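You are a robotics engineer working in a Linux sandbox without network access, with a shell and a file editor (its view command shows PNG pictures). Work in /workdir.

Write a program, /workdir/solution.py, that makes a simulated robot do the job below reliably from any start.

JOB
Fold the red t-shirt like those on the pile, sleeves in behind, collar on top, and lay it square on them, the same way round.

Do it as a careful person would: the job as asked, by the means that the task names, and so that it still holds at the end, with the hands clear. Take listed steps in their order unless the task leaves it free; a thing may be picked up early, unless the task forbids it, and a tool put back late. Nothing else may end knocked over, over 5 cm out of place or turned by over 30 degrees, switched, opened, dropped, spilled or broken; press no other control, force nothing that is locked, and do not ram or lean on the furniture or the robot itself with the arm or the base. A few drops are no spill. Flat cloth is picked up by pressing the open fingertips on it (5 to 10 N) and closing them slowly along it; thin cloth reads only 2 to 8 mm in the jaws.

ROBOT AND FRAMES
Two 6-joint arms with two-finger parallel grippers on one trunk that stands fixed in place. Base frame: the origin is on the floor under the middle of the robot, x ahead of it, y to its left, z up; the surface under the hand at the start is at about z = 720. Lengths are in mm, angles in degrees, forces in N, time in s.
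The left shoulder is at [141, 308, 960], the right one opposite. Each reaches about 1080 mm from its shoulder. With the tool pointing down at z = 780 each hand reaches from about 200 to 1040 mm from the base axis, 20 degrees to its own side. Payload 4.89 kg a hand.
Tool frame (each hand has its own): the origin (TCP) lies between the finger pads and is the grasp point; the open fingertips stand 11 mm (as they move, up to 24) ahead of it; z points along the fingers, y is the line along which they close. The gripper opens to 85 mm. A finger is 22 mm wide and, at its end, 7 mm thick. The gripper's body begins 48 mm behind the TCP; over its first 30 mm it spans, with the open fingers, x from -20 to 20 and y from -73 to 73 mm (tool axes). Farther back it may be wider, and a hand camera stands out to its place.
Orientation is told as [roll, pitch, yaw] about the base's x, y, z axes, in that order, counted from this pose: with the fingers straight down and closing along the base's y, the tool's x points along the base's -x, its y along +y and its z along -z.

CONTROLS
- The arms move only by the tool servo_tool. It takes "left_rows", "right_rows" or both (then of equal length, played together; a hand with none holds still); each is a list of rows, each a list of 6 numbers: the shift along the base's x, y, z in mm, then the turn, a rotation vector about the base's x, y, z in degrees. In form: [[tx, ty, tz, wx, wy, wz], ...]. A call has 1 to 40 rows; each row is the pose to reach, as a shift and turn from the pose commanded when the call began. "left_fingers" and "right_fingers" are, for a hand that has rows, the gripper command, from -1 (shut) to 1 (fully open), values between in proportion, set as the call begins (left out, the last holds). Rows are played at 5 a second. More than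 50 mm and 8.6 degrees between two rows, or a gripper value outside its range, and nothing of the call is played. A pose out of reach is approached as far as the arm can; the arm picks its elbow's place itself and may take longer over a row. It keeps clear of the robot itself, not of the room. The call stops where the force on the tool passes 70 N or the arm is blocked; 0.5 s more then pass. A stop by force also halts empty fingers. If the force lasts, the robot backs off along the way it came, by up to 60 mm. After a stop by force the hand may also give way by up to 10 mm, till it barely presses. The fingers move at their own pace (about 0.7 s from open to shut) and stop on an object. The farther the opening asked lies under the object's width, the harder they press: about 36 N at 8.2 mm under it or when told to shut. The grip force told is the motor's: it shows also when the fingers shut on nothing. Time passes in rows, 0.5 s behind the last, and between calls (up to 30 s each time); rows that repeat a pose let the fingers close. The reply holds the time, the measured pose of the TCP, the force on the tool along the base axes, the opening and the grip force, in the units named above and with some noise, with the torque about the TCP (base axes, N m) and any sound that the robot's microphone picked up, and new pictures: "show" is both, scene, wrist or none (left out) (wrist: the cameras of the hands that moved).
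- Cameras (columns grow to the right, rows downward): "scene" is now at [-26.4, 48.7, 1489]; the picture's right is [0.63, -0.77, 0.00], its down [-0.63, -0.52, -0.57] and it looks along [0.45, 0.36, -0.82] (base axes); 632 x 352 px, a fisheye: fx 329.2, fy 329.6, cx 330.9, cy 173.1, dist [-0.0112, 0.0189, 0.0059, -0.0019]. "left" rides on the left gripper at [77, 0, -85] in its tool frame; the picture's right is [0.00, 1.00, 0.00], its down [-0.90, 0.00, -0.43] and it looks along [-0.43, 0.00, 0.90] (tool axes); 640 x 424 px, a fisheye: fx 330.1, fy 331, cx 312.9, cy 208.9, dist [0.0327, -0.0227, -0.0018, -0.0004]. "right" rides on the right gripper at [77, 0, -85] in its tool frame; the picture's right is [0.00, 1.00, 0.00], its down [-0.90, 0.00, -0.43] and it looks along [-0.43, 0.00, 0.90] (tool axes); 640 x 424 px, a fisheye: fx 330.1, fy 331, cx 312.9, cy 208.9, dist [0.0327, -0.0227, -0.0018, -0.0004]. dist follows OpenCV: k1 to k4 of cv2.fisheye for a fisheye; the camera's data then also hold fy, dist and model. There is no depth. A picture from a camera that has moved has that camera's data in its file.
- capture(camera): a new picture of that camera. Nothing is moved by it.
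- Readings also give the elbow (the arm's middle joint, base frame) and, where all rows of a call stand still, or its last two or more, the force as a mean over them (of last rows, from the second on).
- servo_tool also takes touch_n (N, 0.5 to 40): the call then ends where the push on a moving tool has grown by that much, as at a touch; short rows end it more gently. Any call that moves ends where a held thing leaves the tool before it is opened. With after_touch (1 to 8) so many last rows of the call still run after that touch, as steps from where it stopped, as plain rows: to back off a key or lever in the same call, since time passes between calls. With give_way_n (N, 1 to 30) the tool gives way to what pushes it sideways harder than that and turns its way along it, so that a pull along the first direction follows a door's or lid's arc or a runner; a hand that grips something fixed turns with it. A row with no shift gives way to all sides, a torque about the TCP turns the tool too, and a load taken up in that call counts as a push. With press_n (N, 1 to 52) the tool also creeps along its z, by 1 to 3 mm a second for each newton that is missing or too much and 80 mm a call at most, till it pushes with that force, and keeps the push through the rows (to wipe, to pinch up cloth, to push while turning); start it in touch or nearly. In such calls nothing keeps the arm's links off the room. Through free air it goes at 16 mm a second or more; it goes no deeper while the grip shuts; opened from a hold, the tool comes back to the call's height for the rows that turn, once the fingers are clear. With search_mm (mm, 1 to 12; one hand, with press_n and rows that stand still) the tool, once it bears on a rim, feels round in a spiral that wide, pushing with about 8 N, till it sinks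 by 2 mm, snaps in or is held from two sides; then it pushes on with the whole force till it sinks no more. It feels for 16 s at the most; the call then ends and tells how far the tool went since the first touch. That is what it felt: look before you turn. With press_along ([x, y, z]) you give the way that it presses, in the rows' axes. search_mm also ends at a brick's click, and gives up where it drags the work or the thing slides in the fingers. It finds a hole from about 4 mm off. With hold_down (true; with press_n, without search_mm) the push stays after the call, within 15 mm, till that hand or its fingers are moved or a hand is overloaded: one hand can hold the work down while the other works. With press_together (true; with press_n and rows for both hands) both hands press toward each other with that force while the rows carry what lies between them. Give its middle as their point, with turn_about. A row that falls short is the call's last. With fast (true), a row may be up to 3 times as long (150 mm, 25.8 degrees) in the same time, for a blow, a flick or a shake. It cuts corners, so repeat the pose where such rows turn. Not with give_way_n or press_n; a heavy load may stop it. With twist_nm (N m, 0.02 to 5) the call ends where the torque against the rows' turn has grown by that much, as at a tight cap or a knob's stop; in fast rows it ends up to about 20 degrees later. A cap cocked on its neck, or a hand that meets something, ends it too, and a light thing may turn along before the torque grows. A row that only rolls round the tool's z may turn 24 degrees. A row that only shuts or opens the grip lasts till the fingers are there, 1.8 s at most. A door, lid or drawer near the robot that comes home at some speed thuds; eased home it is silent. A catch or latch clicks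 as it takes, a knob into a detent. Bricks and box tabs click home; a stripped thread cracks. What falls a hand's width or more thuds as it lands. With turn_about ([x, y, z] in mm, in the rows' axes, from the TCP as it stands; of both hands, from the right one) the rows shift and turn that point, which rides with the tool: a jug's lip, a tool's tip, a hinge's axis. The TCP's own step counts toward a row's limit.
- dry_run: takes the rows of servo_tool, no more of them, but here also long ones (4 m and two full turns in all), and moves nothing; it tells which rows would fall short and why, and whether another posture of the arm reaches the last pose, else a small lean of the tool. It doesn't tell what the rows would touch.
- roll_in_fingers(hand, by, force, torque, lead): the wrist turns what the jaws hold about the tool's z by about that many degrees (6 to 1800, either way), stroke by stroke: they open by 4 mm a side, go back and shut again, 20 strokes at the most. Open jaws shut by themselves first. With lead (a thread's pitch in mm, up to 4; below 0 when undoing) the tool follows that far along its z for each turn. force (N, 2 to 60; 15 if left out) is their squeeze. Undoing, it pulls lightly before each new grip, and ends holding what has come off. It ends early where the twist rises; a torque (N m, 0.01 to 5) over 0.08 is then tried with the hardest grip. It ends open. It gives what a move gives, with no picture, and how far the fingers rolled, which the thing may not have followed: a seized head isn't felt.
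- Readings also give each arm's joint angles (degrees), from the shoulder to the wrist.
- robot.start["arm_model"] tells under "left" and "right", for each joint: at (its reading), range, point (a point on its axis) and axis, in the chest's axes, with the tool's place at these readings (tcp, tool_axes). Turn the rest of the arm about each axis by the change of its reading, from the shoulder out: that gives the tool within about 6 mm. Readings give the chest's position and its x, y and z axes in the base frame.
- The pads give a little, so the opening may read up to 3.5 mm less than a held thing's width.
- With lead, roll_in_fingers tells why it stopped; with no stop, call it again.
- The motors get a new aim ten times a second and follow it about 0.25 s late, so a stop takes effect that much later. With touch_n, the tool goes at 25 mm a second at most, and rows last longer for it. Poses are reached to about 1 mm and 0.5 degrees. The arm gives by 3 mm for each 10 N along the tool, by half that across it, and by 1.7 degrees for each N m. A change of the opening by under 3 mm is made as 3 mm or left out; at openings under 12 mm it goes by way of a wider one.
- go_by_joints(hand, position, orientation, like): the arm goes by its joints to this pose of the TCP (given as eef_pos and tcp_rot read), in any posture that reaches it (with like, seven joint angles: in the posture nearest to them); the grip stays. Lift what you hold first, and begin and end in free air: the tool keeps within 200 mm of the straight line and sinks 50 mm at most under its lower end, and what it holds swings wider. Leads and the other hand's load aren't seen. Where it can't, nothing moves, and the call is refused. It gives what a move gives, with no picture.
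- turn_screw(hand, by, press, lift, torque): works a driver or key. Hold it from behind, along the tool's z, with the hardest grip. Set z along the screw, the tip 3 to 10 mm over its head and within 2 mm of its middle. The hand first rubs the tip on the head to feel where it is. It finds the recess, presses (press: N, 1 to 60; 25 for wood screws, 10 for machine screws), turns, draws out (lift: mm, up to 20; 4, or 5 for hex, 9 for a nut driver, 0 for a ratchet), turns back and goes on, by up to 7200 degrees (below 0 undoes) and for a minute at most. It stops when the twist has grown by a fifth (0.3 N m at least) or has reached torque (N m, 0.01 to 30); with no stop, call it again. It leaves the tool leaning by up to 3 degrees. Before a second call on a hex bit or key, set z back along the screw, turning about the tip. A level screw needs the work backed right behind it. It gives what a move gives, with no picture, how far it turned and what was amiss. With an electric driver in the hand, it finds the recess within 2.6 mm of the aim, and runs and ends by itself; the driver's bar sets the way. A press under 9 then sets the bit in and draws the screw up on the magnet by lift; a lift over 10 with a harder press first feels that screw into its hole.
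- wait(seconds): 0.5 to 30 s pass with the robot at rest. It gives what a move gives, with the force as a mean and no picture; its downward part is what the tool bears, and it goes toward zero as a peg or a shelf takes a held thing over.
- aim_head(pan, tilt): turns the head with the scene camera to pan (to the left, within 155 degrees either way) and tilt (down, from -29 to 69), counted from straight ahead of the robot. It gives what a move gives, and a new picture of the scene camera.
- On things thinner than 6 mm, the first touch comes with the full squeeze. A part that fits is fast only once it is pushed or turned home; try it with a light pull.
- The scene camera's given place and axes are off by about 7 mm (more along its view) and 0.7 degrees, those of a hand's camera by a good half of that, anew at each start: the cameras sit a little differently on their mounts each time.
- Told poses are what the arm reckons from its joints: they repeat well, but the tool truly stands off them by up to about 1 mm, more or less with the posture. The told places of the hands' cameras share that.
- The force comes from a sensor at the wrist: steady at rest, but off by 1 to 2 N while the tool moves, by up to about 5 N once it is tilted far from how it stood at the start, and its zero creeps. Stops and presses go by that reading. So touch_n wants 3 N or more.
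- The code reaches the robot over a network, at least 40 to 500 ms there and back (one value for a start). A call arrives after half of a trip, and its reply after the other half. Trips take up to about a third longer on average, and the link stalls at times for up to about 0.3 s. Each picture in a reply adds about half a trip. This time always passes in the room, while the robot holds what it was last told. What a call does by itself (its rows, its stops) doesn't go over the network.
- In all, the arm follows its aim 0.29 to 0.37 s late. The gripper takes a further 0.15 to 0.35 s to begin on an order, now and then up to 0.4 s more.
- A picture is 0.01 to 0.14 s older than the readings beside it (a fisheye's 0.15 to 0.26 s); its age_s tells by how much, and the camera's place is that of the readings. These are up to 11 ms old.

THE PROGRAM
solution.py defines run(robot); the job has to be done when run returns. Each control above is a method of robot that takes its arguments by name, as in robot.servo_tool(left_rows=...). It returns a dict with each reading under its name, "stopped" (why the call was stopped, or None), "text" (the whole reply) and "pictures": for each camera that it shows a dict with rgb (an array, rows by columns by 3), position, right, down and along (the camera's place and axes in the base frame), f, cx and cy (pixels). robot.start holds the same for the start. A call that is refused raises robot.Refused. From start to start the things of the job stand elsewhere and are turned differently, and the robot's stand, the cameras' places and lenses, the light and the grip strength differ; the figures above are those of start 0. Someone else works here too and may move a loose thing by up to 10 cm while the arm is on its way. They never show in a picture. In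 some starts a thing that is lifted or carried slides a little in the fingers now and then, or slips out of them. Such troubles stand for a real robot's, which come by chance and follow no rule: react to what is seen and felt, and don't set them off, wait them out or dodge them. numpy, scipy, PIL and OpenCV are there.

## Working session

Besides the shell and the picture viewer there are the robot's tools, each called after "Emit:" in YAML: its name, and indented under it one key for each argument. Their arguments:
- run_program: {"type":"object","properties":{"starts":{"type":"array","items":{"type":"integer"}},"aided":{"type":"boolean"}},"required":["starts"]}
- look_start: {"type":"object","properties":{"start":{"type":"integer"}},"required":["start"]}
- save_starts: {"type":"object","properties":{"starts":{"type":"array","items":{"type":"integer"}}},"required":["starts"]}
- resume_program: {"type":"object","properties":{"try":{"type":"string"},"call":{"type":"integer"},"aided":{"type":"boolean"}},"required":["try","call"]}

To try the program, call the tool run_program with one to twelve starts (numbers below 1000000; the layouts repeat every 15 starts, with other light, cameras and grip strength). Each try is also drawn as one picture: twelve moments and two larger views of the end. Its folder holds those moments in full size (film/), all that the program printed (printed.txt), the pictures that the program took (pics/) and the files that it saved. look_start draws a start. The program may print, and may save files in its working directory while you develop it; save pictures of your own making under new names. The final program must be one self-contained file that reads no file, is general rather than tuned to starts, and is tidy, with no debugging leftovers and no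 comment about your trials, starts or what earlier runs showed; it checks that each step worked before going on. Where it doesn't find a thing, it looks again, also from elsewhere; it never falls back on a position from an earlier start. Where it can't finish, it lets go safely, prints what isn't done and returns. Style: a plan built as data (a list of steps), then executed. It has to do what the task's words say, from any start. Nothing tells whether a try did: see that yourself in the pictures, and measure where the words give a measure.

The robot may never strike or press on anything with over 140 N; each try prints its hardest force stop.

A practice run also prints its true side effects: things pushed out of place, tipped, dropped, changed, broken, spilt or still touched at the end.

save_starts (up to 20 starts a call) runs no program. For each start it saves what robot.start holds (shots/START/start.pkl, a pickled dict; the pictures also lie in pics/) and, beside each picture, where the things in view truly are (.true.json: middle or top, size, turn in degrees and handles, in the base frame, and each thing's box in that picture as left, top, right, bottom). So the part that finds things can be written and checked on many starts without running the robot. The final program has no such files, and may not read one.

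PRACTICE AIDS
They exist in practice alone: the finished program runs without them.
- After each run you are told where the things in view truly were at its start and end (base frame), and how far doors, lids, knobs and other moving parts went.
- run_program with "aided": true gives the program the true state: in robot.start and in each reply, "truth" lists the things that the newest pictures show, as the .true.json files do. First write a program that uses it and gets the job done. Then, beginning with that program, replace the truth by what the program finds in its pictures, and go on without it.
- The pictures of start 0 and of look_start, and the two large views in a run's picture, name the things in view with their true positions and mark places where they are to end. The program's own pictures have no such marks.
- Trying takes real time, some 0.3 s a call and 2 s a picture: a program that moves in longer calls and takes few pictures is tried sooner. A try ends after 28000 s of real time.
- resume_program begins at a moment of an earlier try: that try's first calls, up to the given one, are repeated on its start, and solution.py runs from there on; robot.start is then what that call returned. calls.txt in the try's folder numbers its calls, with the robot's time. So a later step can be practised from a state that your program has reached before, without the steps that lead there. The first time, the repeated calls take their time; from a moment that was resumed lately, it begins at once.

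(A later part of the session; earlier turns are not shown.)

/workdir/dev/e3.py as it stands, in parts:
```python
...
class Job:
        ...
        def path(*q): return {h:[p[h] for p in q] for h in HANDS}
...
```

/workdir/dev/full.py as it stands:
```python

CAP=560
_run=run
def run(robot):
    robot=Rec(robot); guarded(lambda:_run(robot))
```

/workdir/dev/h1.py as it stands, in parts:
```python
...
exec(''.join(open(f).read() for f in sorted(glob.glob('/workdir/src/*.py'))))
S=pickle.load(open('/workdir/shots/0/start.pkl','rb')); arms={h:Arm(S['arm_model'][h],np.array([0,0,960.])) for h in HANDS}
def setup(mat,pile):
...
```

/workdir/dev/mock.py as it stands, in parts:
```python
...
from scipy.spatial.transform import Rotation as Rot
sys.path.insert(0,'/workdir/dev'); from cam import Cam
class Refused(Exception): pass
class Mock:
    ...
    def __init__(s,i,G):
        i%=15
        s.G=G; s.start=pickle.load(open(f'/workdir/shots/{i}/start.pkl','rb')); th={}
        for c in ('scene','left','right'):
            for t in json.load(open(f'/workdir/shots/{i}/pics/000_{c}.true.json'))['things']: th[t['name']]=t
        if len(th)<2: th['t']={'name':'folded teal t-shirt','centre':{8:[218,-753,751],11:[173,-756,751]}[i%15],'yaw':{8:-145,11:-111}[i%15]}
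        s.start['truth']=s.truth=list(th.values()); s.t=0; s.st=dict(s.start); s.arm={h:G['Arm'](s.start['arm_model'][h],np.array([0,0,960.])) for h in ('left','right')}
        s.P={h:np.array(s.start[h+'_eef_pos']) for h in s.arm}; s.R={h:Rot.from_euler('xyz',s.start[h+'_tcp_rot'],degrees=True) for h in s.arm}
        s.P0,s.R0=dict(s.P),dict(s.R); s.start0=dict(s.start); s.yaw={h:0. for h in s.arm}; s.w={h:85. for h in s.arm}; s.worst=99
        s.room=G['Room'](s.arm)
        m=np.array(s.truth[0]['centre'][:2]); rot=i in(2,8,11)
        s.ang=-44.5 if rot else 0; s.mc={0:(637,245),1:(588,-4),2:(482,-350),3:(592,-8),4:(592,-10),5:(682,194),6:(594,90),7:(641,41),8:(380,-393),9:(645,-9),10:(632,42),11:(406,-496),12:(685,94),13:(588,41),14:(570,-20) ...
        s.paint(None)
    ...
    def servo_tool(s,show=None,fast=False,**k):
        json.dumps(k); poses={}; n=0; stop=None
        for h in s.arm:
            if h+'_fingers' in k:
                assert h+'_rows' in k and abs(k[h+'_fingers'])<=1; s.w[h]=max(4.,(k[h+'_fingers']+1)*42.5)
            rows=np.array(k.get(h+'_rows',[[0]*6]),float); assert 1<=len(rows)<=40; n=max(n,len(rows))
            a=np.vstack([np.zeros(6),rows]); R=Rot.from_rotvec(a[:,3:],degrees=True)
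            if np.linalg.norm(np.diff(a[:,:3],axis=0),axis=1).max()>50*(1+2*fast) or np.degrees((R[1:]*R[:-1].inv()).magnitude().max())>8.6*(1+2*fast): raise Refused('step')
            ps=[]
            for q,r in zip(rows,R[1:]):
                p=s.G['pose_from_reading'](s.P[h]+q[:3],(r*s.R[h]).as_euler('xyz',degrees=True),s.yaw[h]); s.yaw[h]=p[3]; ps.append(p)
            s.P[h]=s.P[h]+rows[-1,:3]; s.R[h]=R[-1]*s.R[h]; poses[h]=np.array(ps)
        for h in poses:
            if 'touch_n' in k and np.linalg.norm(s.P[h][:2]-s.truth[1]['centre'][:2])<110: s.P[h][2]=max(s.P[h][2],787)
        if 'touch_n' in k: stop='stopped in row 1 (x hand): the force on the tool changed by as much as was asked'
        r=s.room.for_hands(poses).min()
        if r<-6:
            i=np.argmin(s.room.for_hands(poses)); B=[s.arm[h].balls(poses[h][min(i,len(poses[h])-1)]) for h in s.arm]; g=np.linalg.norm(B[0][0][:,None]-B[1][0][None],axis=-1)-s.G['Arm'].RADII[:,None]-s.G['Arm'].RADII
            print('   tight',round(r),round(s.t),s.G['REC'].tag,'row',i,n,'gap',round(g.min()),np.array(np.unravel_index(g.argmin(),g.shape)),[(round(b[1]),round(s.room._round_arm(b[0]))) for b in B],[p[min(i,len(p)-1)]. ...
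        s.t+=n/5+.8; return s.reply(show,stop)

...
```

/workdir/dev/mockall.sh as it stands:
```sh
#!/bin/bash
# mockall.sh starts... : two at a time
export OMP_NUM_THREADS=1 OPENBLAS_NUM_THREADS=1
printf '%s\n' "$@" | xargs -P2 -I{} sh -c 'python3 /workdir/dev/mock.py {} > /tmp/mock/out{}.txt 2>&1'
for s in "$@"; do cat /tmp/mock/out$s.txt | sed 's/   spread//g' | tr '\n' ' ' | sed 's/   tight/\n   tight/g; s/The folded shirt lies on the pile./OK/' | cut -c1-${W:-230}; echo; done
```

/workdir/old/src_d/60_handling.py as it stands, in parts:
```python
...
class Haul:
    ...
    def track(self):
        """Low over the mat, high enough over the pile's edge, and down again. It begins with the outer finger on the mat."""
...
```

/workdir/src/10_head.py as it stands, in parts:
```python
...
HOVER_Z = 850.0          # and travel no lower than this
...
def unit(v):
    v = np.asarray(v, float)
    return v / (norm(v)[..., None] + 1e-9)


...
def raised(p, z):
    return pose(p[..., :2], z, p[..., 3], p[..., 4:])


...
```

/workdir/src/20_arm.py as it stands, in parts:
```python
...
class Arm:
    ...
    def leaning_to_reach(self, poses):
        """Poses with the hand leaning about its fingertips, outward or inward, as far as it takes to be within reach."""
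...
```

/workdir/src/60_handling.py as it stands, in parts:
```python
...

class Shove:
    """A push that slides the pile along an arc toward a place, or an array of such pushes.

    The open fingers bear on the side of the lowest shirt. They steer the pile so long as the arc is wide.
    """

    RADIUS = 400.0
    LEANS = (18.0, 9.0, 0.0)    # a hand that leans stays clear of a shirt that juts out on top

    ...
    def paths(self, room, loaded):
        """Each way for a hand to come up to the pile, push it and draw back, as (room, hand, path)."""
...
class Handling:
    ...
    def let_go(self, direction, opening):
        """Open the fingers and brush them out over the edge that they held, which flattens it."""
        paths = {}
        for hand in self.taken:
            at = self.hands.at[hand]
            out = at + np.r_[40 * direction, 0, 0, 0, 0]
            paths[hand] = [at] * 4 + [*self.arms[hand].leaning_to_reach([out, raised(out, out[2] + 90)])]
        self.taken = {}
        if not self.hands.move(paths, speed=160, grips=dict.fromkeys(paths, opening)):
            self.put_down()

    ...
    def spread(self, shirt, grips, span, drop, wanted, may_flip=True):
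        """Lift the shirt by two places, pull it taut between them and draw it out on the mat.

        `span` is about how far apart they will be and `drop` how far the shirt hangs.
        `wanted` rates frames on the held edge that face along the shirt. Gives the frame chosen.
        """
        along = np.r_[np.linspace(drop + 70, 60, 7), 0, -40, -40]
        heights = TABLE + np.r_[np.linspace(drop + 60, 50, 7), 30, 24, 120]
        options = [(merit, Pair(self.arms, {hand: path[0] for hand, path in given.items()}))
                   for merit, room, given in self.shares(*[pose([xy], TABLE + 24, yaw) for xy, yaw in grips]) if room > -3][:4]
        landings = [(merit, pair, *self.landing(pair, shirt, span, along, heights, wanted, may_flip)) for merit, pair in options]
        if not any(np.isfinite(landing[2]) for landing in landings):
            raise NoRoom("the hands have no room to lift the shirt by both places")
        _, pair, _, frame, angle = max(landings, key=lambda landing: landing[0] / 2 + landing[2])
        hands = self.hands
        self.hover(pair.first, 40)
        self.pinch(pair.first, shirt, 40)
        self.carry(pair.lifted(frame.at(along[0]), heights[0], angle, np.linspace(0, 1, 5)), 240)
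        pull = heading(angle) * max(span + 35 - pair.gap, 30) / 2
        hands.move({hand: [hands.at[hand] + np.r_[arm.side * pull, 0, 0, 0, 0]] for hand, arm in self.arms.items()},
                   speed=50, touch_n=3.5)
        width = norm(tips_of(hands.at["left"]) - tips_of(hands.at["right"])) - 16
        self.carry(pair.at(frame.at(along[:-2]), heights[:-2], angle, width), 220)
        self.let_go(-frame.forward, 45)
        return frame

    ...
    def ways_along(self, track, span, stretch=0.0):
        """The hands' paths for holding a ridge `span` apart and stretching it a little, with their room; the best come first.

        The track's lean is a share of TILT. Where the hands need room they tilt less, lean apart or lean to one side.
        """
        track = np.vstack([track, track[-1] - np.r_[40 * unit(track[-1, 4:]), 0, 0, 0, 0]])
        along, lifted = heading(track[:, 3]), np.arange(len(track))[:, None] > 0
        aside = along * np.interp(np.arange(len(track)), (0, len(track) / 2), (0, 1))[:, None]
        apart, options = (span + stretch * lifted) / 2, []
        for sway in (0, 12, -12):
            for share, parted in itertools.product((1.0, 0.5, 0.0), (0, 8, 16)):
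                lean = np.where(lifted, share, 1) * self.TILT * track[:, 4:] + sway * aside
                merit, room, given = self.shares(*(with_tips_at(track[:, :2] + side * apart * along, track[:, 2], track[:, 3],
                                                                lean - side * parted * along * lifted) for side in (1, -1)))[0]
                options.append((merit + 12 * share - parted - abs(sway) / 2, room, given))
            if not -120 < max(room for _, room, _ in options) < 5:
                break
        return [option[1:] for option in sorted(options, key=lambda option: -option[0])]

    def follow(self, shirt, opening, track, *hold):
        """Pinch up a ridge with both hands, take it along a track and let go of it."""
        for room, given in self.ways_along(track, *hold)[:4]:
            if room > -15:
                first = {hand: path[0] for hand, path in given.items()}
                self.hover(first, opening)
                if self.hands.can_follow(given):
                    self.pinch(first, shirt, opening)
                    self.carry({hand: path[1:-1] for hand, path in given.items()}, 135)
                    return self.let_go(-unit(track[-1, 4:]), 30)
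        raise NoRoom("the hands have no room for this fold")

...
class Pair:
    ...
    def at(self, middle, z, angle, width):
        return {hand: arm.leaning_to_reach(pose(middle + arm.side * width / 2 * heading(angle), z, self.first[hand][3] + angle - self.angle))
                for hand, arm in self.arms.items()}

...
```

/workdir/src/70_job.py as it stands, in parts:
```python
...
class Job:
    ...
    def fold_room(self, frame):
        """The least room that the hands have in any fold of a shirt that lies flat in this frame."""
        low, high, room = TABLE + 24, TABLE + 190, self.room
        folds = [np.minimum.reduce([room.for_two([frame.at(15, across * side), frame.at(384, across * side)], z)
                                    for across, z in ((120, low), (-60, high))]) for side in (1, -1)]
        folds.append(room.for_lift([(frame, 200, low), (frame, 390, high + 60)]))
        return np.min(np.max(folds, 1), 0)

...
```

```bash
cd /workdir && python3 - <<'E'
import pickle; S=pickle.load(open('/workdir/shots/0/start.pkl','rb')); print(S['arm_model']['left']['range'])
import sys; sys.path.insert(0,'/workdir/dev'); from ed import *
f='/workdir/dev/mock.py'
sub(f,"poses={}; n=0; stop=None","poses={}; n=0; stop=None\n        if k.get('touch_n',0)>10: del k['touch_n']")
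E
time W=700 dev/mockall.sh 1 2 3 4 5 6 7 8 9 10 11 12 13 14 15 17 20 23 26
```

```text
[[-170.0, 170.0], [-95.0, 112.0], [0.0, 0.0], [2.0, 164.0], [-66.0, 273.0], [-170.0, 170.0], [-175.0, 175.0]]
start 1    out [429. 316.] 120.0; 495 [849. 116.] -180.0; 460 [869.  96.] -180.0; 300 [329.  76.] 0.0;OK t 183.6 stops 0 cpu 18 

start 2    out [521.  48.] 105.0; 495 [ 681. -172.] -165.0; 460 [ 681. -192.] -172.0; 300 [ 361. -152.] 7.0;   push False [ 567. -374.] -9;   push True [ 377. -680.] -55;Could not push the pile back to its place, if it was moved: the pile is not back in its place. Could not push the pile back to its place, if it was moved: the pile is not back in its place. Could not push the pile back to its place, if it was moved: the pile is not back in its place. Could not push the pile back to its place, if it was moved: the pile is not back in its place. Could not push the pile back to its place, if it was moved: the pile is not back in its place. Not done: push the pile back to its place, if it was mo

start 3    out [433. 272.] 135.0; 495 [853. 112.] -180.0; 460 [853. 112.] 172.0; 300 [373. 252.] -15.0;OK t 188.8 stops 0 cpu 16 

start 4    out [433. 310.] 135.0; 495 [813.  90.] 172.0; 460 [853. 130.] -180.0; 300 [353.  90.] 7.0;OK t 180.0 stops 0 cpu 18 

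start 5    out [443. 596.] 105.0; 495 [823. 296.] 172.0; 460 [843. 236.] 172.0; 300 [403. 156.] 7.0;OK t 186.8 stops 0 cpu 18 

start 6    out [435. 410.] 90.0; 495 [775. 210.] -180.0; 460 [835. 210.] 172.0; 300 [355. 310.] -7.0;OK t 189.8 stops 0 cpu 17 

start 7    out [440. 360.] 120.0; 495 [860. 120.] 172.0; 460 [860. 140.] 172.0; 300 [360. 160.] -7.0;OK t 186.2 stops 0 cpu 17 

start 8    out [419.   5.] 90.0; 495 [ 339. -315.] 7.0; 460 [ 559. -355.] 128.0;
   tight -8 105 hold_by_hem row 5 6 gap 161 [7 6] [(204, 161), (32, -8)] [[488, -26, 737, -97, 0, 0], [258, -203, 737, -7, -3, -3]]  300 [ 379. -155.] -15.0;   push False [ 502. -416.] -27;   push True [ 215. -749.] -54;Could not push the pile back to its place, if it was moved: the pile is not back in its place. Could not push the pile back to its place, if it was moved: the pile is not back in its place. Could not push the pile back to its place, if it was moved: the pile is not back in its place. Could not push the pile back to its place, if it was moved: the pile is not back in its place. Could not push the pile back to its place, if it was moved: the pile is not back in its place. Not d

start 9    out [724. 269.] 45.0; 495 [664. -11.] 128.0; 460 [864. 109.] 172.0; 300 [384. 209.] -7.0;
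   tight -11 137 fold_side row 8 9 gap -1 [14  7] [(184, 311), (50, 104)] [[769, 310, 846, -8, 0, 0], [394, 363, 846, -8, 0, 0]] OK t 189.8 stops 0 cpu 17 

start 10    out [472. 322.] 90.0; 495 [852. 142.] -180.0; 460 [852. 182.] 172.0; 300 [352.  82.] 7.0;OK t 180.8 stops 0 cpu 16 

start 11    out [445. -98.] 105.0; 495 [ 345. -358.] 7.0; 460 [ 665. -478.] 165.0;
   tight -14 96 hold_by_sleeves row 1 12 gap 270 [13 16] [(-14, 238), (198, 353)] [[759, -256, 988, -199, 14, -14], [643, -715, 988, -1, 0, 0]]  300 [ 345. -178.] -23.0;
   tight -9 171 shove_pile row 0 5 gap 619 [16 16] [(204, 390), (-9, 33)] [[452, 242, 1220, -24, 0, 0], [-1, -688, 735, -201, 0, 0]]    push False [ 283. -796.] -21;   push False [ 422. -420.] -21;   push True [ 279. -793.] -21;   push True [ 171. -753.] -19;OK t 240.0 stops 0 cpu 25 

start 12    out [484. 413.] 90.0; 495 [404. 273.] -7.0; 460 [764. 273.] 172.0; 300 [424. 273.] 0.0; 300 [424. 273.] 0.0;
   tight -14 162 fold_side row 8 9 gap -4 [14  7] [(169, 307), (22, 118)] [[792, 423, 846, -1, 0, 0], [413, 424, 846, -1, 3, 7]] 
   tight -14 167 fold_side row 1 9 gap 67 [4 6] [(204, 390), (-14, 208)] [[470, 548, 1220, 17, 0, 0], [413, 424, 999, -1, 3, 7]] OK t 214.4 stops 0 cpu 16 

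start 13    out [469. 319.] 75.0; 495 [809. 119.] -180.0; 460 [849. 119.] 172.0; 300 [369.  79.] 7.0;OK t 179.6 stops 0 cpu 15 

start 14    out [410. 259.] 90.0; 495 [810. 119.] -172.0; 460 [830. 139.] -180.0; 300 [350. 119.] 0.0;OK t 180.6 stops 0 cpu 18 

start 15    out [597. 605.] 90.0; 495 [837. 305.] 165.0; 460 [817. 325.] 158.0; 300 [377. 285.] -7.0;   out [597. 605.] 90.0; 495 [757. 305.] -180.0; 460 [797. 285.] 158.0; 300 [377. 285.] -7.0;
   tight -9 226 fold_side row 1 9 gap 98 [15  4] [(204, 390), (-9, 190)] [[439, 622, 1220, 28, 0, 0], [390, 433, 998, -8, -8, 13]] OK t 274.4 stops 0 cpu 41 

start 17    out [521.  48.] 105.0; 495 [ 681. -172.] -165.0; 460 [ 681. -192.] -172.0; 300 [ 361. -152.] 7.0;   out [561.  88.] 105.0; 495 [701. -12.] -135.0; 460 [ 681. -192.] -172.0; 300 [ 361. -152.] 7.0;   push False [ 567. -374.] -9;   push True [ 377. -680.] -55;Could not push the pile back to its place, if it was moved: the pile is not back in its place. Could not push the pile back to its place, if it was moved: the pile is not back in its place. Could not push the pile back to its place, if it was moved: the pile is not back in its place. Could not push the pile back to its place, if it was moved: the pile is not back in its place. Could not push the pile back to its place, if it wa

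start 20    out [443. 596.] 105.0; 495 [823. 296.] 172.0; 460 [843. 236.] 172.0; 300 [403. 156.] 7.0;   out [603. 516.] 90.0; 495 [783. 216.] -172.0; 460 [823. 196.] 165.0; 300 [403. 156.] 7.0;OK t 271.0 stops 0 cpu 31 

start 23    out [419.   5.] 90.0; 495 [ 339. -315.] 7.0; 460 [ 559. -355.] 128.0;
   tight -8 105 hold_by_hem row 5 6 gap 161 [7 6] [(204, 161), (32, -8)] [[488, -26, 737, -97, 0, 0], [258, -203, 737, -7, -3, -3]]  300 [ 379. -155.] -15.0;   out [459.   5.] 105.0; 495 [ 339. -315.] 7.0; 460 [ 559. -355.] 128.0;
   tight -8 193 hold_by_hem row 5 6 gap 161 [7 6] [(204, 161), (32, -8)] [[488, -26, 737, -97, 0, 0], [258, -203, 737, -7, -3, -3]]  300 [ 379. -155.] -15.0;   push False [ 502. -416.] -27;   push True [ 215. -749.] -55;Could not push the pile back to its place, if it was moved: the pile is not back in its place. Could not push the pile back to its place, if it was moved: the pile is not back in its place. Could not push the pile back to its place, if it was moved: the pile is not back in its place. Could not push the pile back to its place, if it was moved: the pile is not back in its place. Could not push the pile back to its place, if it was moved: the pile is not back in its place. Not d

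start 26    out [445. -98.] 105.0; 495 [ 345. -358.] 7.0; 460 [ 665. -478.] 165.0;
   tight -14 96 hold_by_sleeves row 1 12 gap 270 [13 16] [(-14, 238), (198, 353)] [[759, -256, 988, -199, 14, -14], [643, -715, 988, -1, 0, 0]]  300 [ 345. -178.] -23.0;   out [445. -98.] 90.0; 495 [ 345. -358.] 7.0; 460 [ 665. -478.] 165.0;
   tight -14 188 hold_by_sleeves row 1 12 gap 270 [13 16] [(-14, 238), (198, 353)] [[759, -256, 988, -199, 14, -14], [643, -715, 988, -1, 0, 0]]  300 [ 345. -178.] -23.0;
   tight -9 263 shove_pile row 0 5 gap 619 [16 16] [(204, 390), (-9, 33)] [[452, 242, 1220, -24, 0, 0], [0, -688, 735, -201, 0, 0]]    push False [ 283. -796.] -21;   push False [ 422. -420.] -21;   push True [ 279. -793.] -21;   push True [ 171. -753.] -19;OK t 332.0 stops 0 cpu 37 

real	3m52.373s
user	7m0.959s
sys	0m7.388s
```

```bash
cd /workdir && grep -n -A40 "route_to_berth" /tmp/mock/log2.txt | grep -v "^.*CTX" | cut -c1-200 | tail -50; grep -n -B3 -A12 ">> return_pile" /tmp/mock/log2.txt | tail -70 | cut -c1-200 | head -50
```

```text
138:>> route_to_berth R([ 548.2 -104.3] 7.6 [424.7 167. ])
139:  = route_to_berth [[ 567.3 -374.5]]
140->> shove_pile [ 567.3 -374.5]
141-  push R([ 376.8 -679.9] -55.2 [225.9 186.8]) -> R([ 567.3 -374.5] -8.8 [225.9 186.8]) (np.False_,)
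142-#109 [15] t=164.2 n=9 right=1.0  |l 472 299 1220.0 r 0 0 -16 F 0 0 0 w85.0 |r 264 -758 850.0 r 0 18 -145 F 0 0 0 w85.0
143-#110 [15] t=165.4 n=2   |r 264 -758 782.9 r 0 18 -145 F 0 0 0 w85.0
144-#111 [15] t=168.0 n=9 touch_n=6 touch |r 264 -758 737.9 r 0 18 -145 F 0 0 0 w85.0
145-#112 [15] t=169.8 n=5   |r 260 -788 850.0 r 0 18 -145 F 0 0 0 w85.0
146-#113 [15] t=172.4 n=9 left=1.0 right=1.0  |l 472 299 1220.0 r 0 0 -16 F 0 0 0 w85.0 |r 353 -660 1130.0 r -0 6 -39 F 0 0 0 w85.0
147-#115 [15] t=174.4 n=6 left=1.0 right=1.0  |l 472 299 1220.0 r 0 0 -16 F 0 0 0 w85.0 |r 522 -418 1130.0 r -0 6 0 F 0 0 0 w85.0
148-  = pile R([ 565.6 -376.6] -8.6 [226.3 185.9])
149-#117 [16] t=176.8 n=8 left=0.32 right=0.32  |l 520 -44 808.4 r 0 0 -82 F 0 0 0 w56.0 |r 537 -170 808.3 r -0 0 98 F 0 0 0 w56.0
150-   dry: 13 ok{'left': np.float64(36.0), 'right': np.float64(14.0)}
151-  = can_follow True
152-  = has_moved False
153-  = has_moved False
154-#120 [16] t=177.8 n=1   |l 520 -44 762.4 r 0 0 -82 F 0 0 0 w56.0 |r 537 -170 762.3 r -0 0 98 F 0 0 0 w56.0
155-#121 [16] t=179.8 n=6 touch_n=6 touch |l 520 -44 734.4 r 0 0 -82 F 0 0 0 w56.0
156-#122 [16] t=181.8 n=6 touch_n=6 touch |r 537 -170 734.3 r -0 0 98 F 0 0 0 w56.0
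157-#123 [16] t=182.8 n=1 left=-1.0 right=-1.0  |l 520 -44 741.3 r 0 0 -82 F 0 0 0 w4.0 |r 537 -170 741.4 r -0 0 98 F 0 0 0 w4.0
158-#124 [16] t=191.2 n=38   |l 484 -300 809.2 r 14 -0 -99 F 0 0 0 w4.0 |r 465 -426 809.3 r -14 -0 81 F 0 0 0 w4.0
159-#125 [16] t=193.8 n=9 left=-0.29 right=-0.29  |l 445 -294 899.2 r 14 -0 -99 F 0 0 0 w30.000000000000004 |r 426 -420 899.3 r -14 -0 81 F 0 0 0 w30.000000000000004
160-#126 [16] t=196.6 n=10 left=1.0 right=1.0  |l 460 -98 1220.0 r -17 -12 -32 F 0 0 0 w85.0 |r 468 -435 1220.0 r 11 6 -33 F 0 0 0 w85.0
161-OBS shove_pile 128 [ 560.6 -376.6] area 43488.0 print 3816.0 {'centre': [587.0, -317.0, 746.0], 'top_z': 793.0, 'own_corners': [[601.0, -330.0, 721.0], [589.0, -264.0, 721.0], [581.0, -223.0, 725.
163->> inspect
164-  = folded R([ 563.7 -378.1] -8.4 [226.4 194.8])
165-  = neck [ 661.9 -393.3]
166->> return_pile
167->> shove_pile [ 376.8 -679.9]
168-  push R([ 565.6 -376.6] -8.6 [226.3 185.9]) -> R([ 376.8 -679.9] -55.3 [226.3 185.9]) (np.True_,)
169-#129 [16] t=199.4 n=10 right=1.0  |l 472 299 1220.0 r -0 0 -16 F 0 0 0 w85.0 |r 586 -241 850.0 r -0 18 81 F 0 0 0 w85.0
170-#130 [16] t=200.6 n=2   |r 586 -241 782.9 r -0 18 81 F 0 0 0 w85.0
171-#131 [16] t=203.2 n=9 touch_n=6 touch |r 586 -241 737.9 r -0 18 81 F 0 0 0 w85.0
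172-#132 [16] t=205.0 n=5   |r 611 -224 850.0 r -0 18 81 F 0 0 0 w85.0
173-#133 [16] t=207.8 n=10 left=1.0 right=1.0  |l 460 -98 1220.0 r -17 -12 -32 F 0 0 0 w85.0 |r 468 -435 1220.0 r 11 6 -33 F 0 0 0 w85.0
174-#136 [16] t=210.0 n=7 left=1.0 right=1.0  |l 298 -203 1220.0 r -15 -25 -58 F 0 0 0 w85.0 |r 280 -710 1220.0 r 11 10 -60 F 0 0 0 w85.0
175-OBS shove_pile 138 [ 369.6 -674.6] area 43568.0 print 3812.0 {'centre': [587.0, -317.0, 746.0], 'top_z': 793.0, 'own_corners': [[601.0, -330.0, 721.0], [589.0, -264.0, 721.0], [581.0, -223.0, 725.
177-!! trouble in return_pile the pile is not back in its place
178-#139 [16] t=212.0 n=6 left=0.18  |l 298 -203 1220.0 r -15 -25 -58 F 0 0 0 w50.0
179-#140 [16] t=214.0 n=6 right=0.18  |r 280 -710 1220.0 r 11 10 -60 F 0 0 0 w50.0
18-#24 [1] t=33.8 n=7 left=1.0 right=1.0  |l 483 -76 1220.0 r -17 -9 -28 F 0 0 0 w85.0 |r 490 -388 1220.0 r 11 6 -28 F 0 0 0 w85.0
19-OBS survey 26 [ 574.5 -332.7] area 26216.0 print 0.0 {'centre': [587.0, -317.0, 746.0], 'top_z': 793.0, 'own_corners': [[601.0, -330.0, 721.0], [589.0, -264.0, 721.0], [581.0, -223.0, 725.0], [624.
20-CTX 26 {'at': [483.0, -76.0, 1220.0], 'right': [490.0, -388.0, 1220.0], 'error': {'left': [0.0, 0.0], 'right': [0.0, 0.0]}, 'mat': [481.1, -351.8, -44.46, 796.2, 1195.8], 'pile': [376.9, -679.9, -5
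21:>> return_pile
22-  = find_hem (F([ 491.6 -236.8] -90.7) 0.39)
23-  = find_sleeve (F([ 250.9 -286.4] -30.7) 0.65 1)
24->> draw_out [ 645.4 -434.9] 1
25-#27 [2] t=36.8 n=11 right=0.06  |l 472 299 1220.0 r 0 0 -16 F 0 0 0 w85.0 |r 635 -418 810.4 r 0 -0 122 F 0 0 0 w45.0
26-  = has_moved False
27-#29 [2] t=37.8 n=1   |r 635 -418 764.4 r 0 -0 122 F 0 0 0 w45.0
28-#30 [2] t=39.8 n=6 touch_n=6 touch |r 635 -418 736.4 r 0 -0 122 F 0 0 0 w45.0
29-#31 [2] t=40.8 n=1 right=-1.0  |r 635 -418 743.3 r 0 -0 122 F 0 0 0 w4.0
30-#32 [2] t=47.6 n=30   |r 521 48 752.0 r 0 -0 105 F 0 0 0 w4.0
31-#33 [2] t=50.2 n=9 right=0.06  |r 511 87 842.0 r 0 -0 105 F 0 0 0 w45.0
32-  = draw_out F([521.1  48.2] -75.0)
33-#34 [2] t=52.8 n=9 left=1.0 right=1.0  |l 526 -10 1220.0 r -13 3 -15 F 0 0 0 w85.0 |r 501 -232 1220.0 r 11 6 -14 F 0 0 0 w85.0
--
163->> inspect
164-  = folded R([ 563.7 -378.1] -8.4 [226.4 194.8])
165-  = neck [ 661.9 -393.3]
166:>> return_pile
167->> shove_pile [ 376.8 -679.9]
168-  push R([ 565.6 -376.6] -8.6 [226.3 185.9]) -> R([ 376.8 -679.9] -55.3 [226.3 185.9]) (np.True_,)
169-#129 [16] t=199.4 n=10 right=1.0  |l 472 299 1220.0 r -0 0 -16 F 0 0 0 w85.0 |r 586 -241 850.0 r -0 18 81 F 0 0 0 w85.0
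170-#130 [16] t=200.6 n=2   |r 586 -241 782.9 r -0 18 81 F 0 0 0 w85.0
171-#131 [16] t=203.2 n=9 touch_n=6 touch |r 586 -241 737.9 r -0 18 81 F 0 0 0 w85.0
172-#132 [16] t=205.0 n=5   |r 611 -224 850.0 r -0 18 81 F 0 0 0 w85.0
173-#133 [16] t=207.8 n=10 left=1.0 right=1.0  |l 460 -98 1220.0 r -17 -12 -32 F 0 0 0 w85.0 |r 468 -435 1220.0 r 11 6 -33 F 0 0 0 w85.0
174-#136 [16] t=210.0 n=7 left=1.0 right=1.0  |l 298 -203 1220.0 r -15 -25 -58 F 0 0 0 w85.0 |r 280 -710 1220.0 r 11 10 -60 F 0 0 0 w85.0
175-OBS shove_pile 138 [ 369.6 -674.6] area 43568.0 print 3812.0 {'centre': [587.0, -317.0, 746.0], 'top_z': 793.0, 'own_corners': [[601.0, -330.0, 721.0], [589.0, -264.0, 721.0], [581.0, -223.0, 725.
176-CTX 138 {'at': [298.0, -203.0, 1220.0], 'right': [279.0, -710.0, 1220.0], 'error': {'left': [0.0, 0.0], 'right': [0.0, 0.0]}, 'mat': [481.1, -351.8, -44.46, 796.2, 1195.8], 'pile': [565.6, -376.6,
177-!! trouble in return_pile the pile is not back in its place
178-#139 [16] t=212.0 n=6 left=0.18  |l 298 -203 1220.0 r -15 -25 -58 F 0 0 0 w50.0
--
181-#141 [16] t=216.4 n=8 left=1.0 right=1.0  |l 297 -203 1220.0 r -15 -25 -58 F 0 0 0 w85.0 |r 278 -711 1220.0 r 11 10 -60 F 0 0 0 w85.0
182-OBS shove_pile 143 [ 370.6 -674.6] area 43460.0 print 3816.0 {'centre': [587.0, -317.0, 746.0], 'top_z': 793.0, 'own_corners': [[601.0, -330.0, 721.0], [589.0, -264.0, 721.0], [581.0, -223.0, 725.
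183-CTX 143 {'at': [297.0, -203.0, 1220.0], 'right': [278.0, -711.0, 1220.0], 'error': {'left': [0.0, 0.0], 'right': [0.0, 0.0]}, 'mat': [481.1, -351.8, -44.46, 796.2, 1195.8], 'pile': [378.9, -677.2,
184:>> return_pile
185-!! trouble in return_pile the pile is not back in its place
186-#144 [17] t=218.4 n=6 left=0.18  |l 297 -203 1220.0 r -15 -25 -58 F 0 0 0 w50.0
187-#145 [17] t=220.4 n=6 right=0.18  |r 278 -711 1220.0 r 11 10 -60 F 0 0 0 w50.0
188-  = put_down None
189-#146 [17] t=222.8 n=8 left=1.0 right=1.0  |l 298 -203 1220.0 r -15 -25 -58 F 0 0 0 w85.0 |r 279 -710 1220.0 r 11 10 -60 F 0 0 0 w85.0
190-OBS return_pile 148 [ 369.6 -674.6] area 43408.0 print 3800.0 {'centre': [587.0, -317.0, 746.0], 'top_z': 793.0, 'own_corners': [[601.0, -330.0, 721.0], [589.0, -264.0, 721.0], [581.0, -223.0, 725
191-CTX 148 {'at': [298.0, -203.0, 1220.0], 'right': [279.0, -710.0, 1220.0], 'error': {'left': [0.0, 0.0], 'right': [0.0, 0.0]}, 'mat': [481.1, -351.8, -44.46, 796.2, 1195.8], 'pile': [378.9, -677.2,
192:>> return_pile
193-!! trouble in return_pile the pile is not back in its place
194-#149 [17] t=224.8 n=6 left=0.18  |l 298 -203 1220.0 r -15 -25 -58 F 0 0 0 w50.0
195-#150 [17] t=226.8 n=6 right=0.18  |r 279 -710 1220.0 r 11 10 -60 F 0 0 0 w50.0
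196-  = put_down None
```

```bash
cd /workdir && cat > /tmp/e2.py <<'E'
import sys; sys.path.insert(0,'/workdir/dev'); from ed import *
sub(60,'''        track = np.vstack([track, track[-1] - np.r_[40 * unit(track[-1, 4:]), 0, 0, 0, 0]])
''','''        track = np.vstack([track, leaving(track[-1], -unit(track[-1, 4:]))])
''')
sub(60,'path[1:-1] for hand, path in given.items()}, 135)','path[1:-2] for hand, path in given.items()}, 135)')
sub(60,'''            at = self.hands.at[hand]
            out = at + np.r_[40 * direction, 0, 0, 0, 0]
            paths[hand] = [at] * 4 + [*self.arms[hand].leaning_to_reach([out, raised(out, out[2] + 90)])]
''','''            at = self.hands.at[hand]
            paths[hand] = [at] * 4 + [*self.arms[hand].leaning_to_reach(leaving(at, direction))]
''')
sub(60,'''class Shove:''','''def leaving(p, direction):
    """Waypoints from a pose out over the edge that was held there, and up."""
    return p + np.array([np.r_[40 * direction, up, 0, 0, 0] for up in (0, 90)])


class Shove:''')
sub(70,'((120, low), (-60, high))','((120, low), (160, HOVER_Z), (-60, high))')
f='/workdir/dev/mock.py'
sub(f,"if k.get('touch_n',0)>10: del","if 'touch_n' in k and max(s.w[h] for h in s.arm if h+'_rows' in k)>80: del")
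E
python3 /tmp/e2.py && python3 dev/build.py dev/full.py && time W=700 dev/mockall.sh 0 2 5 6 8 9 11 12
```

```text
start 0    out [597. 605.] 90.0; 495 [837. 305.] 165.0; 460 [817. 325.] 158.0; 300 [357. 145.] 23.0; 300 [357. 145.] 23.0;OK t 205.6 stops 0 cpu 32 

start 2    out [521.  48.] 105.0; 495 [ 681. -172.] -165.0; 460 [ 681. -192.] -172.0; 300 [ 381. -112.] -7.0;   push False [ 567. -374.] -9;   push True [ 377. -680.] -55;OK t 240.6 stops 0 cpu 16 

start 5    out [443. 596.] 105.0; 495 [823. 296.] 172.0; 460 [843. 236.] 172.0; 300 [403. 156.] 7.0;OK t 186.8 stops 0 cpu 18 

start 6    out [435. 410.] 90.0; 495 [775. 210.] -180.0; 460 [835. 210.] 172.0; 300 [375. 150.] 15.0;OK t 181.2 stops 0 cpu 16 

start 8    out [419.   5.] 90.0; 495 [ 339. -315.] 7.0; 460 [ 559. -355.] 128.0;
   tight -8 105 hold_by_hem row 5 6 gap 161 [7 6] [(204, 161), (32, -8)] [[488, -26, 737, -97, 0, 0], [258, -203, 737, -7, -3, -3]]  300 [ 379. -155.] -15.0;   push False [ 502. -416.] -27;   push True [ 215. -749.] -55;OK t 248.4 stops 0 cpu 20 

start 9    out [724. 269.] 45.0; 495 [664. -11.] 128.0; 460 [864. 109.] 172.0; 300 [364.  89.] 15.0;OK t 186.2 stops 0 cpu 17 

start 11    out [445. -98.] 105.0; 495 [ 345. -358.] 7.0; 460 [ 665. -478.] 165.0;
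   tight -14 96 hold_by_sleeves row 1 12 gap 270 [13 16] [(-14, 238), (198, 353)] [[759, -256, 988, -199, 14, -14], [643, -715, 988, -1, 0, 0]]  300 [ 345. -138.] -23.0; 300 [ 345. -138.] -23.0;   push False [ 283. -796.] -21;   push False [ 423. -420.] -21;   push True [ 280. -794.] -21;   push True [ 171. -753.] -19;OK t 310.8 stops 0 cpu 30 

start 12    out [484. 413.] 90.0; 495 [404. 273.] -7.0; 460 [764. 273.] 172.0; 300 [404. 253.] 0.0; 300 [464. -87.] 68.0;OK t 211.4 stops 0 cpu 16 

real	1m28.619s
user	2m44.440s
sys	0m3.048s
```

```bash
cd /workdir && cat > /tmp/e2.py <<'E'
import sys; sys.path.insert(0,'/workdir/dev'); from ed import *
sub(60,'for up in (0, 90)','for up in (0, 45)')
sub(60,'30, 24, 120]','30, 24, 75]')
sub(70,'((120, low), (160, HOVER_Z), (-60, high))','((120, low), (150, low + 45), (-60, high))')
E
python3 /tmp/e2.py && python3 dev/build.py dev/full.py && time W=700 dev/mockall.sh 0 2 5 6 8 9 11 12
```

```text
start 0    out [597. 605.] 90.0; 495 [837. 305.] 165.0; 460 [817. 325.] 158.0; 300 [357. 265.] 0.0;OK t 186.0 stops 0 cpu 24 

start 2    out [521.  48.] 105.0; 495 [ 681. -172.] -165.0; 460 [ 681. -192.] -172.0; 300 [ 361. -152.] 7.0;   push False [ 567. -374.] -9;   push True [ 377. -680.] -55;OK t 241.6 stops 0 cpu 16 

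start 5    out [443. 596.] 105.0; 495 [823. 296.] 172.0; 460 [843. 236.] 172.0; 300 [403. 156.] 7.0;OK t 179.6 stops 0 cpu 18 

start 6    out [435. 410.] 90.0; 495 [775. 210.] -180.0; 460 [835. 210.] 172.0; 300 [415. 190.] 7.0;OK t 181.8 stops 0 cpu 16 

start 8    out [419.   5.] 90.0; 495 [ 339. -315.] 7.0; 460 [ 559. -355.] 128.0;
   tight -8 104 hold_by_hem row 5 6 gap 161 [7 6] [(204, 161), (32, -8)] [[488, -26, 737, -97, 0, 0], [258, -203, 737, -7, -3, -3]]  300 [ 379. -155.] -15.0;   push False [ 502. -416.] -27;   push True [ 215. -749.] -55;OK t 246.6 stops 0 cpu 21 

start 9    out [724. 269.] 45.0; 495 [664. -11.] 128.0; 460 [864. 109.] 172.0; 300 [384. 209.] -7.0;OK t 187.2 stops 0 cpu 17 

start 11    out [445. -98.] 105.0; 495 [ 345. -358.] 7.0; 460 [ 665. -478.] 165.0; 300 [ 345. -138.] -23.0;   push False [ 283. -796.] -21;   push False [ 423. -420.] -21;   push True [ 280. -794.] -21;   push True [ 171. -753.] -20;OK t 285.0 stops 0 cpu 24 

start 12    out [484. 413.] 90.0; 495 [404. 273.] -7.0; 460 [764. 273.] 172.0; 300 [404. 253.] 0.0;OK t 188.0 stops 0 cpu 14 

real	1m23.089s
user	2m30.015s
sys	0m3.070s
```

```bash
cd /workdir && cat dev/k16.py && time python3 dev/k16.py 2>&1 | tail -40 | cut -c1-220
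```

```text
import sys,time; sys.path.insert(0,'/workdir/dev'); from off import *
np.set_printoptions(precision=0,suppress=True,linewidth=200)
rng=np.random.default_rng(int(__import__('os').environ.get('SEED',0)))
def rt(J,sh):
    try: return J.route_to_berth(sh)
    except NoRoom: return None
def go(J,sh):
    P=J.room.pile; print('strip',sh.origin,round(bearing(sh.forward)),'pile',P.origin,round(bearing(P.forward)))
    for k in range(5):
        P=J.room.pile; o=J.handling.ways_along(*J.lift_plan(sh,P))
        if o[0][0]>-15: print('     lift',round(o[0][0]),'left lean',norm(o[0][1]['left'][:,4:]).max().round(),o[0][1]['left'][-2,4:],'right',o[0][1]['right'][-2,4:],'turn',round(wrap(bearing(P.forward)-bearing(sh.forward)))); return
        t=time.process_time(); r=rt(J,sh); t=time.process_time()-t
        if r is None: print('   none',round(t,1)); return
        s=Shove(P,r[0]); Q=s.piles[-1]; b=Shove(Q,P.origin)
        print('   route',r.round().tolist(),'cpu',round(t,1),'->',round(bearing(Q.forward)),'clear',round(s.clearance(J.free_of_shirt)),'forth',round(max(o[0] for o in s.paths(J.room,False))),'back',round(max(o[0] for o in b.paths(J.room,True))))
        J.room.pile=Rectangle(Q.origin+rng.normal(0,7,2),heading(bearing(Q.forward)+rng.normal(0,2)),*Q.size)
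for a in sys.argv[1:]:
    if ':' in a:
        run,n=a.split(':'); J=at('022_start'+run,int(n)); sh=Rectangle.fitted(J.shirt.outline.ring).facing(J.frame.forward).reaching(J.shirt.outline.ring)
    else:
        l,x,y,h=map(float,a.split(',')); J=job(int(l)); R=J.room; sh=Rectangle(Frame((x,y),heading(h)).at(212,-25),heading(h),425,187.)
        J.free_of_shirt=lambda xy:np.minimum(R.on_mat(xy)-10,sh.distance(xy)-30)
    go(J,sh)
real	0m0.651s
user	0m0.626s
sys	0m0.065s
```

```bash
cd /workdir && time python3 dev/k16.py 2,361,-152,7 2,350,-180,-5 8,379,-155,-15 8,360,-190,-20 11,345,-138,-23 11,345,-178,-23 11,330,-200,-25 11,350,-120,-15 2>&1 | tail -60 | cut -c1-220
```

```text
strip [ 574. -151.] 7 pile [ 384. -684.] -55
   route [[565.0, -420.0]] cpu 1.3 -> -14 clear 13 forth 66 back 130
     lift 12 left lean 48.0 [14. -3.] right [14. -3.] turn -19
strip [ 559. -223.] -5 pile [ 384. -684.] -55
   route [[352.0, -708.0], [500.0, -470.0]] cpu 1.2 -> -50 clear 60 forth 103 back 23
   route [[498.0, -472.0]] cpu 1.2 -> -13 clear 20 forth 45 back 103
     lift 13 left lean 48.0 [0. 0.] right [0. 0.] turn -9
strip [ 577. -234.] -15 pile [ 218. -753.] -55
   route [[368.0, -621.0], [466.0, -446.0]] cpu 1.2 -> -42 clear 33 forth 41 back 89
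   route [[456.0, -450.0]] cpu 1.3 -> -16 clear 20 forth 65 back 104
     lift 12 left lean 38.0 [-3. -8.] right [-5. 10.] turn -4
strip [ 551. -286.] -20 pile [ 218. -753.] -55
   route [[340.0, -650.0], [431.0, -518.0]] cpu 1.2 -> -45 clear 28 forth 41 back 89
   route [[442.0, -485.0]] cpu 1.2 -> -20 clear 5 forth 70 back 103
     lift 15 left lean 45.0 [-3. -8.] right [-1.  9.] turn 0
strip [ 530. -244.] -23 pile [ 173. -756.] -21
   route [[245.0, -791.0], [432.0, -484.0]] cpu 1.2 -> -31 clear 37 forth -1 back 62
   route [[438.0, -486.0]] cpu 1.4 -> -31 clear 27 forth 73 back 75
     lift 12 left lean 64.0 [0. 0.] right [-8.  2.] turn -9
strip [ 530. -284.] -23 pile [ 173. -756.] -21
   route [[322.0, -813.0], [437.0, -515.0]] cpu 1.2 -> -21 clear 37 forth -1 back 2
   route [[428.0, -517.0]] cpu 2.4 -> -21 clear 32 forth 65 back 92
     lift 10 left lean 58.0 [ -4. -11.] right [-11.  -8.] turn 2
strip [ 512. -312.] -25 pile [ 173. -756.] -21
   route [[412.0, -779.0], [435.0, -540.0]] cpu 2.3 -> 10 clear 37 forth -1 back 28
   route [[436.0, -538.0]] cpu 2.5 -> -20 clear 10 forth 23 back 88
     lift 3 left lean 63.0 [ -4. -11.] right [-7. -9.] turn 6
strip [ 548. -199.] -15 pile [ 173. -756.] -21
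   route [[285.0, -799.0], [428.0, -426.0]] cpu 2.0 -> -21 clear 37 forth -1 back 39
   route [[309.0, -770.0], [435.0, -433.0]] cpu 1.5 -> -21 clear 55 forth 64 back 85
   route [[441.0, -426.0]] cpu 1.4 -> -20 clear 20 forth 85 back 86
     lift 7 left lean 28.0 [0. 0.] right [-8.  1.] turn -1
real	0m47.423s
user	0m46.910s
sys	0m0.204s
```

```bash
cd /workdir && sed -i 's/CAP=560/CAP=480/' dev/full.py && python3 dev/build.py dev/full.py && cp -r src old/src_g
```

```text
(no output)
```

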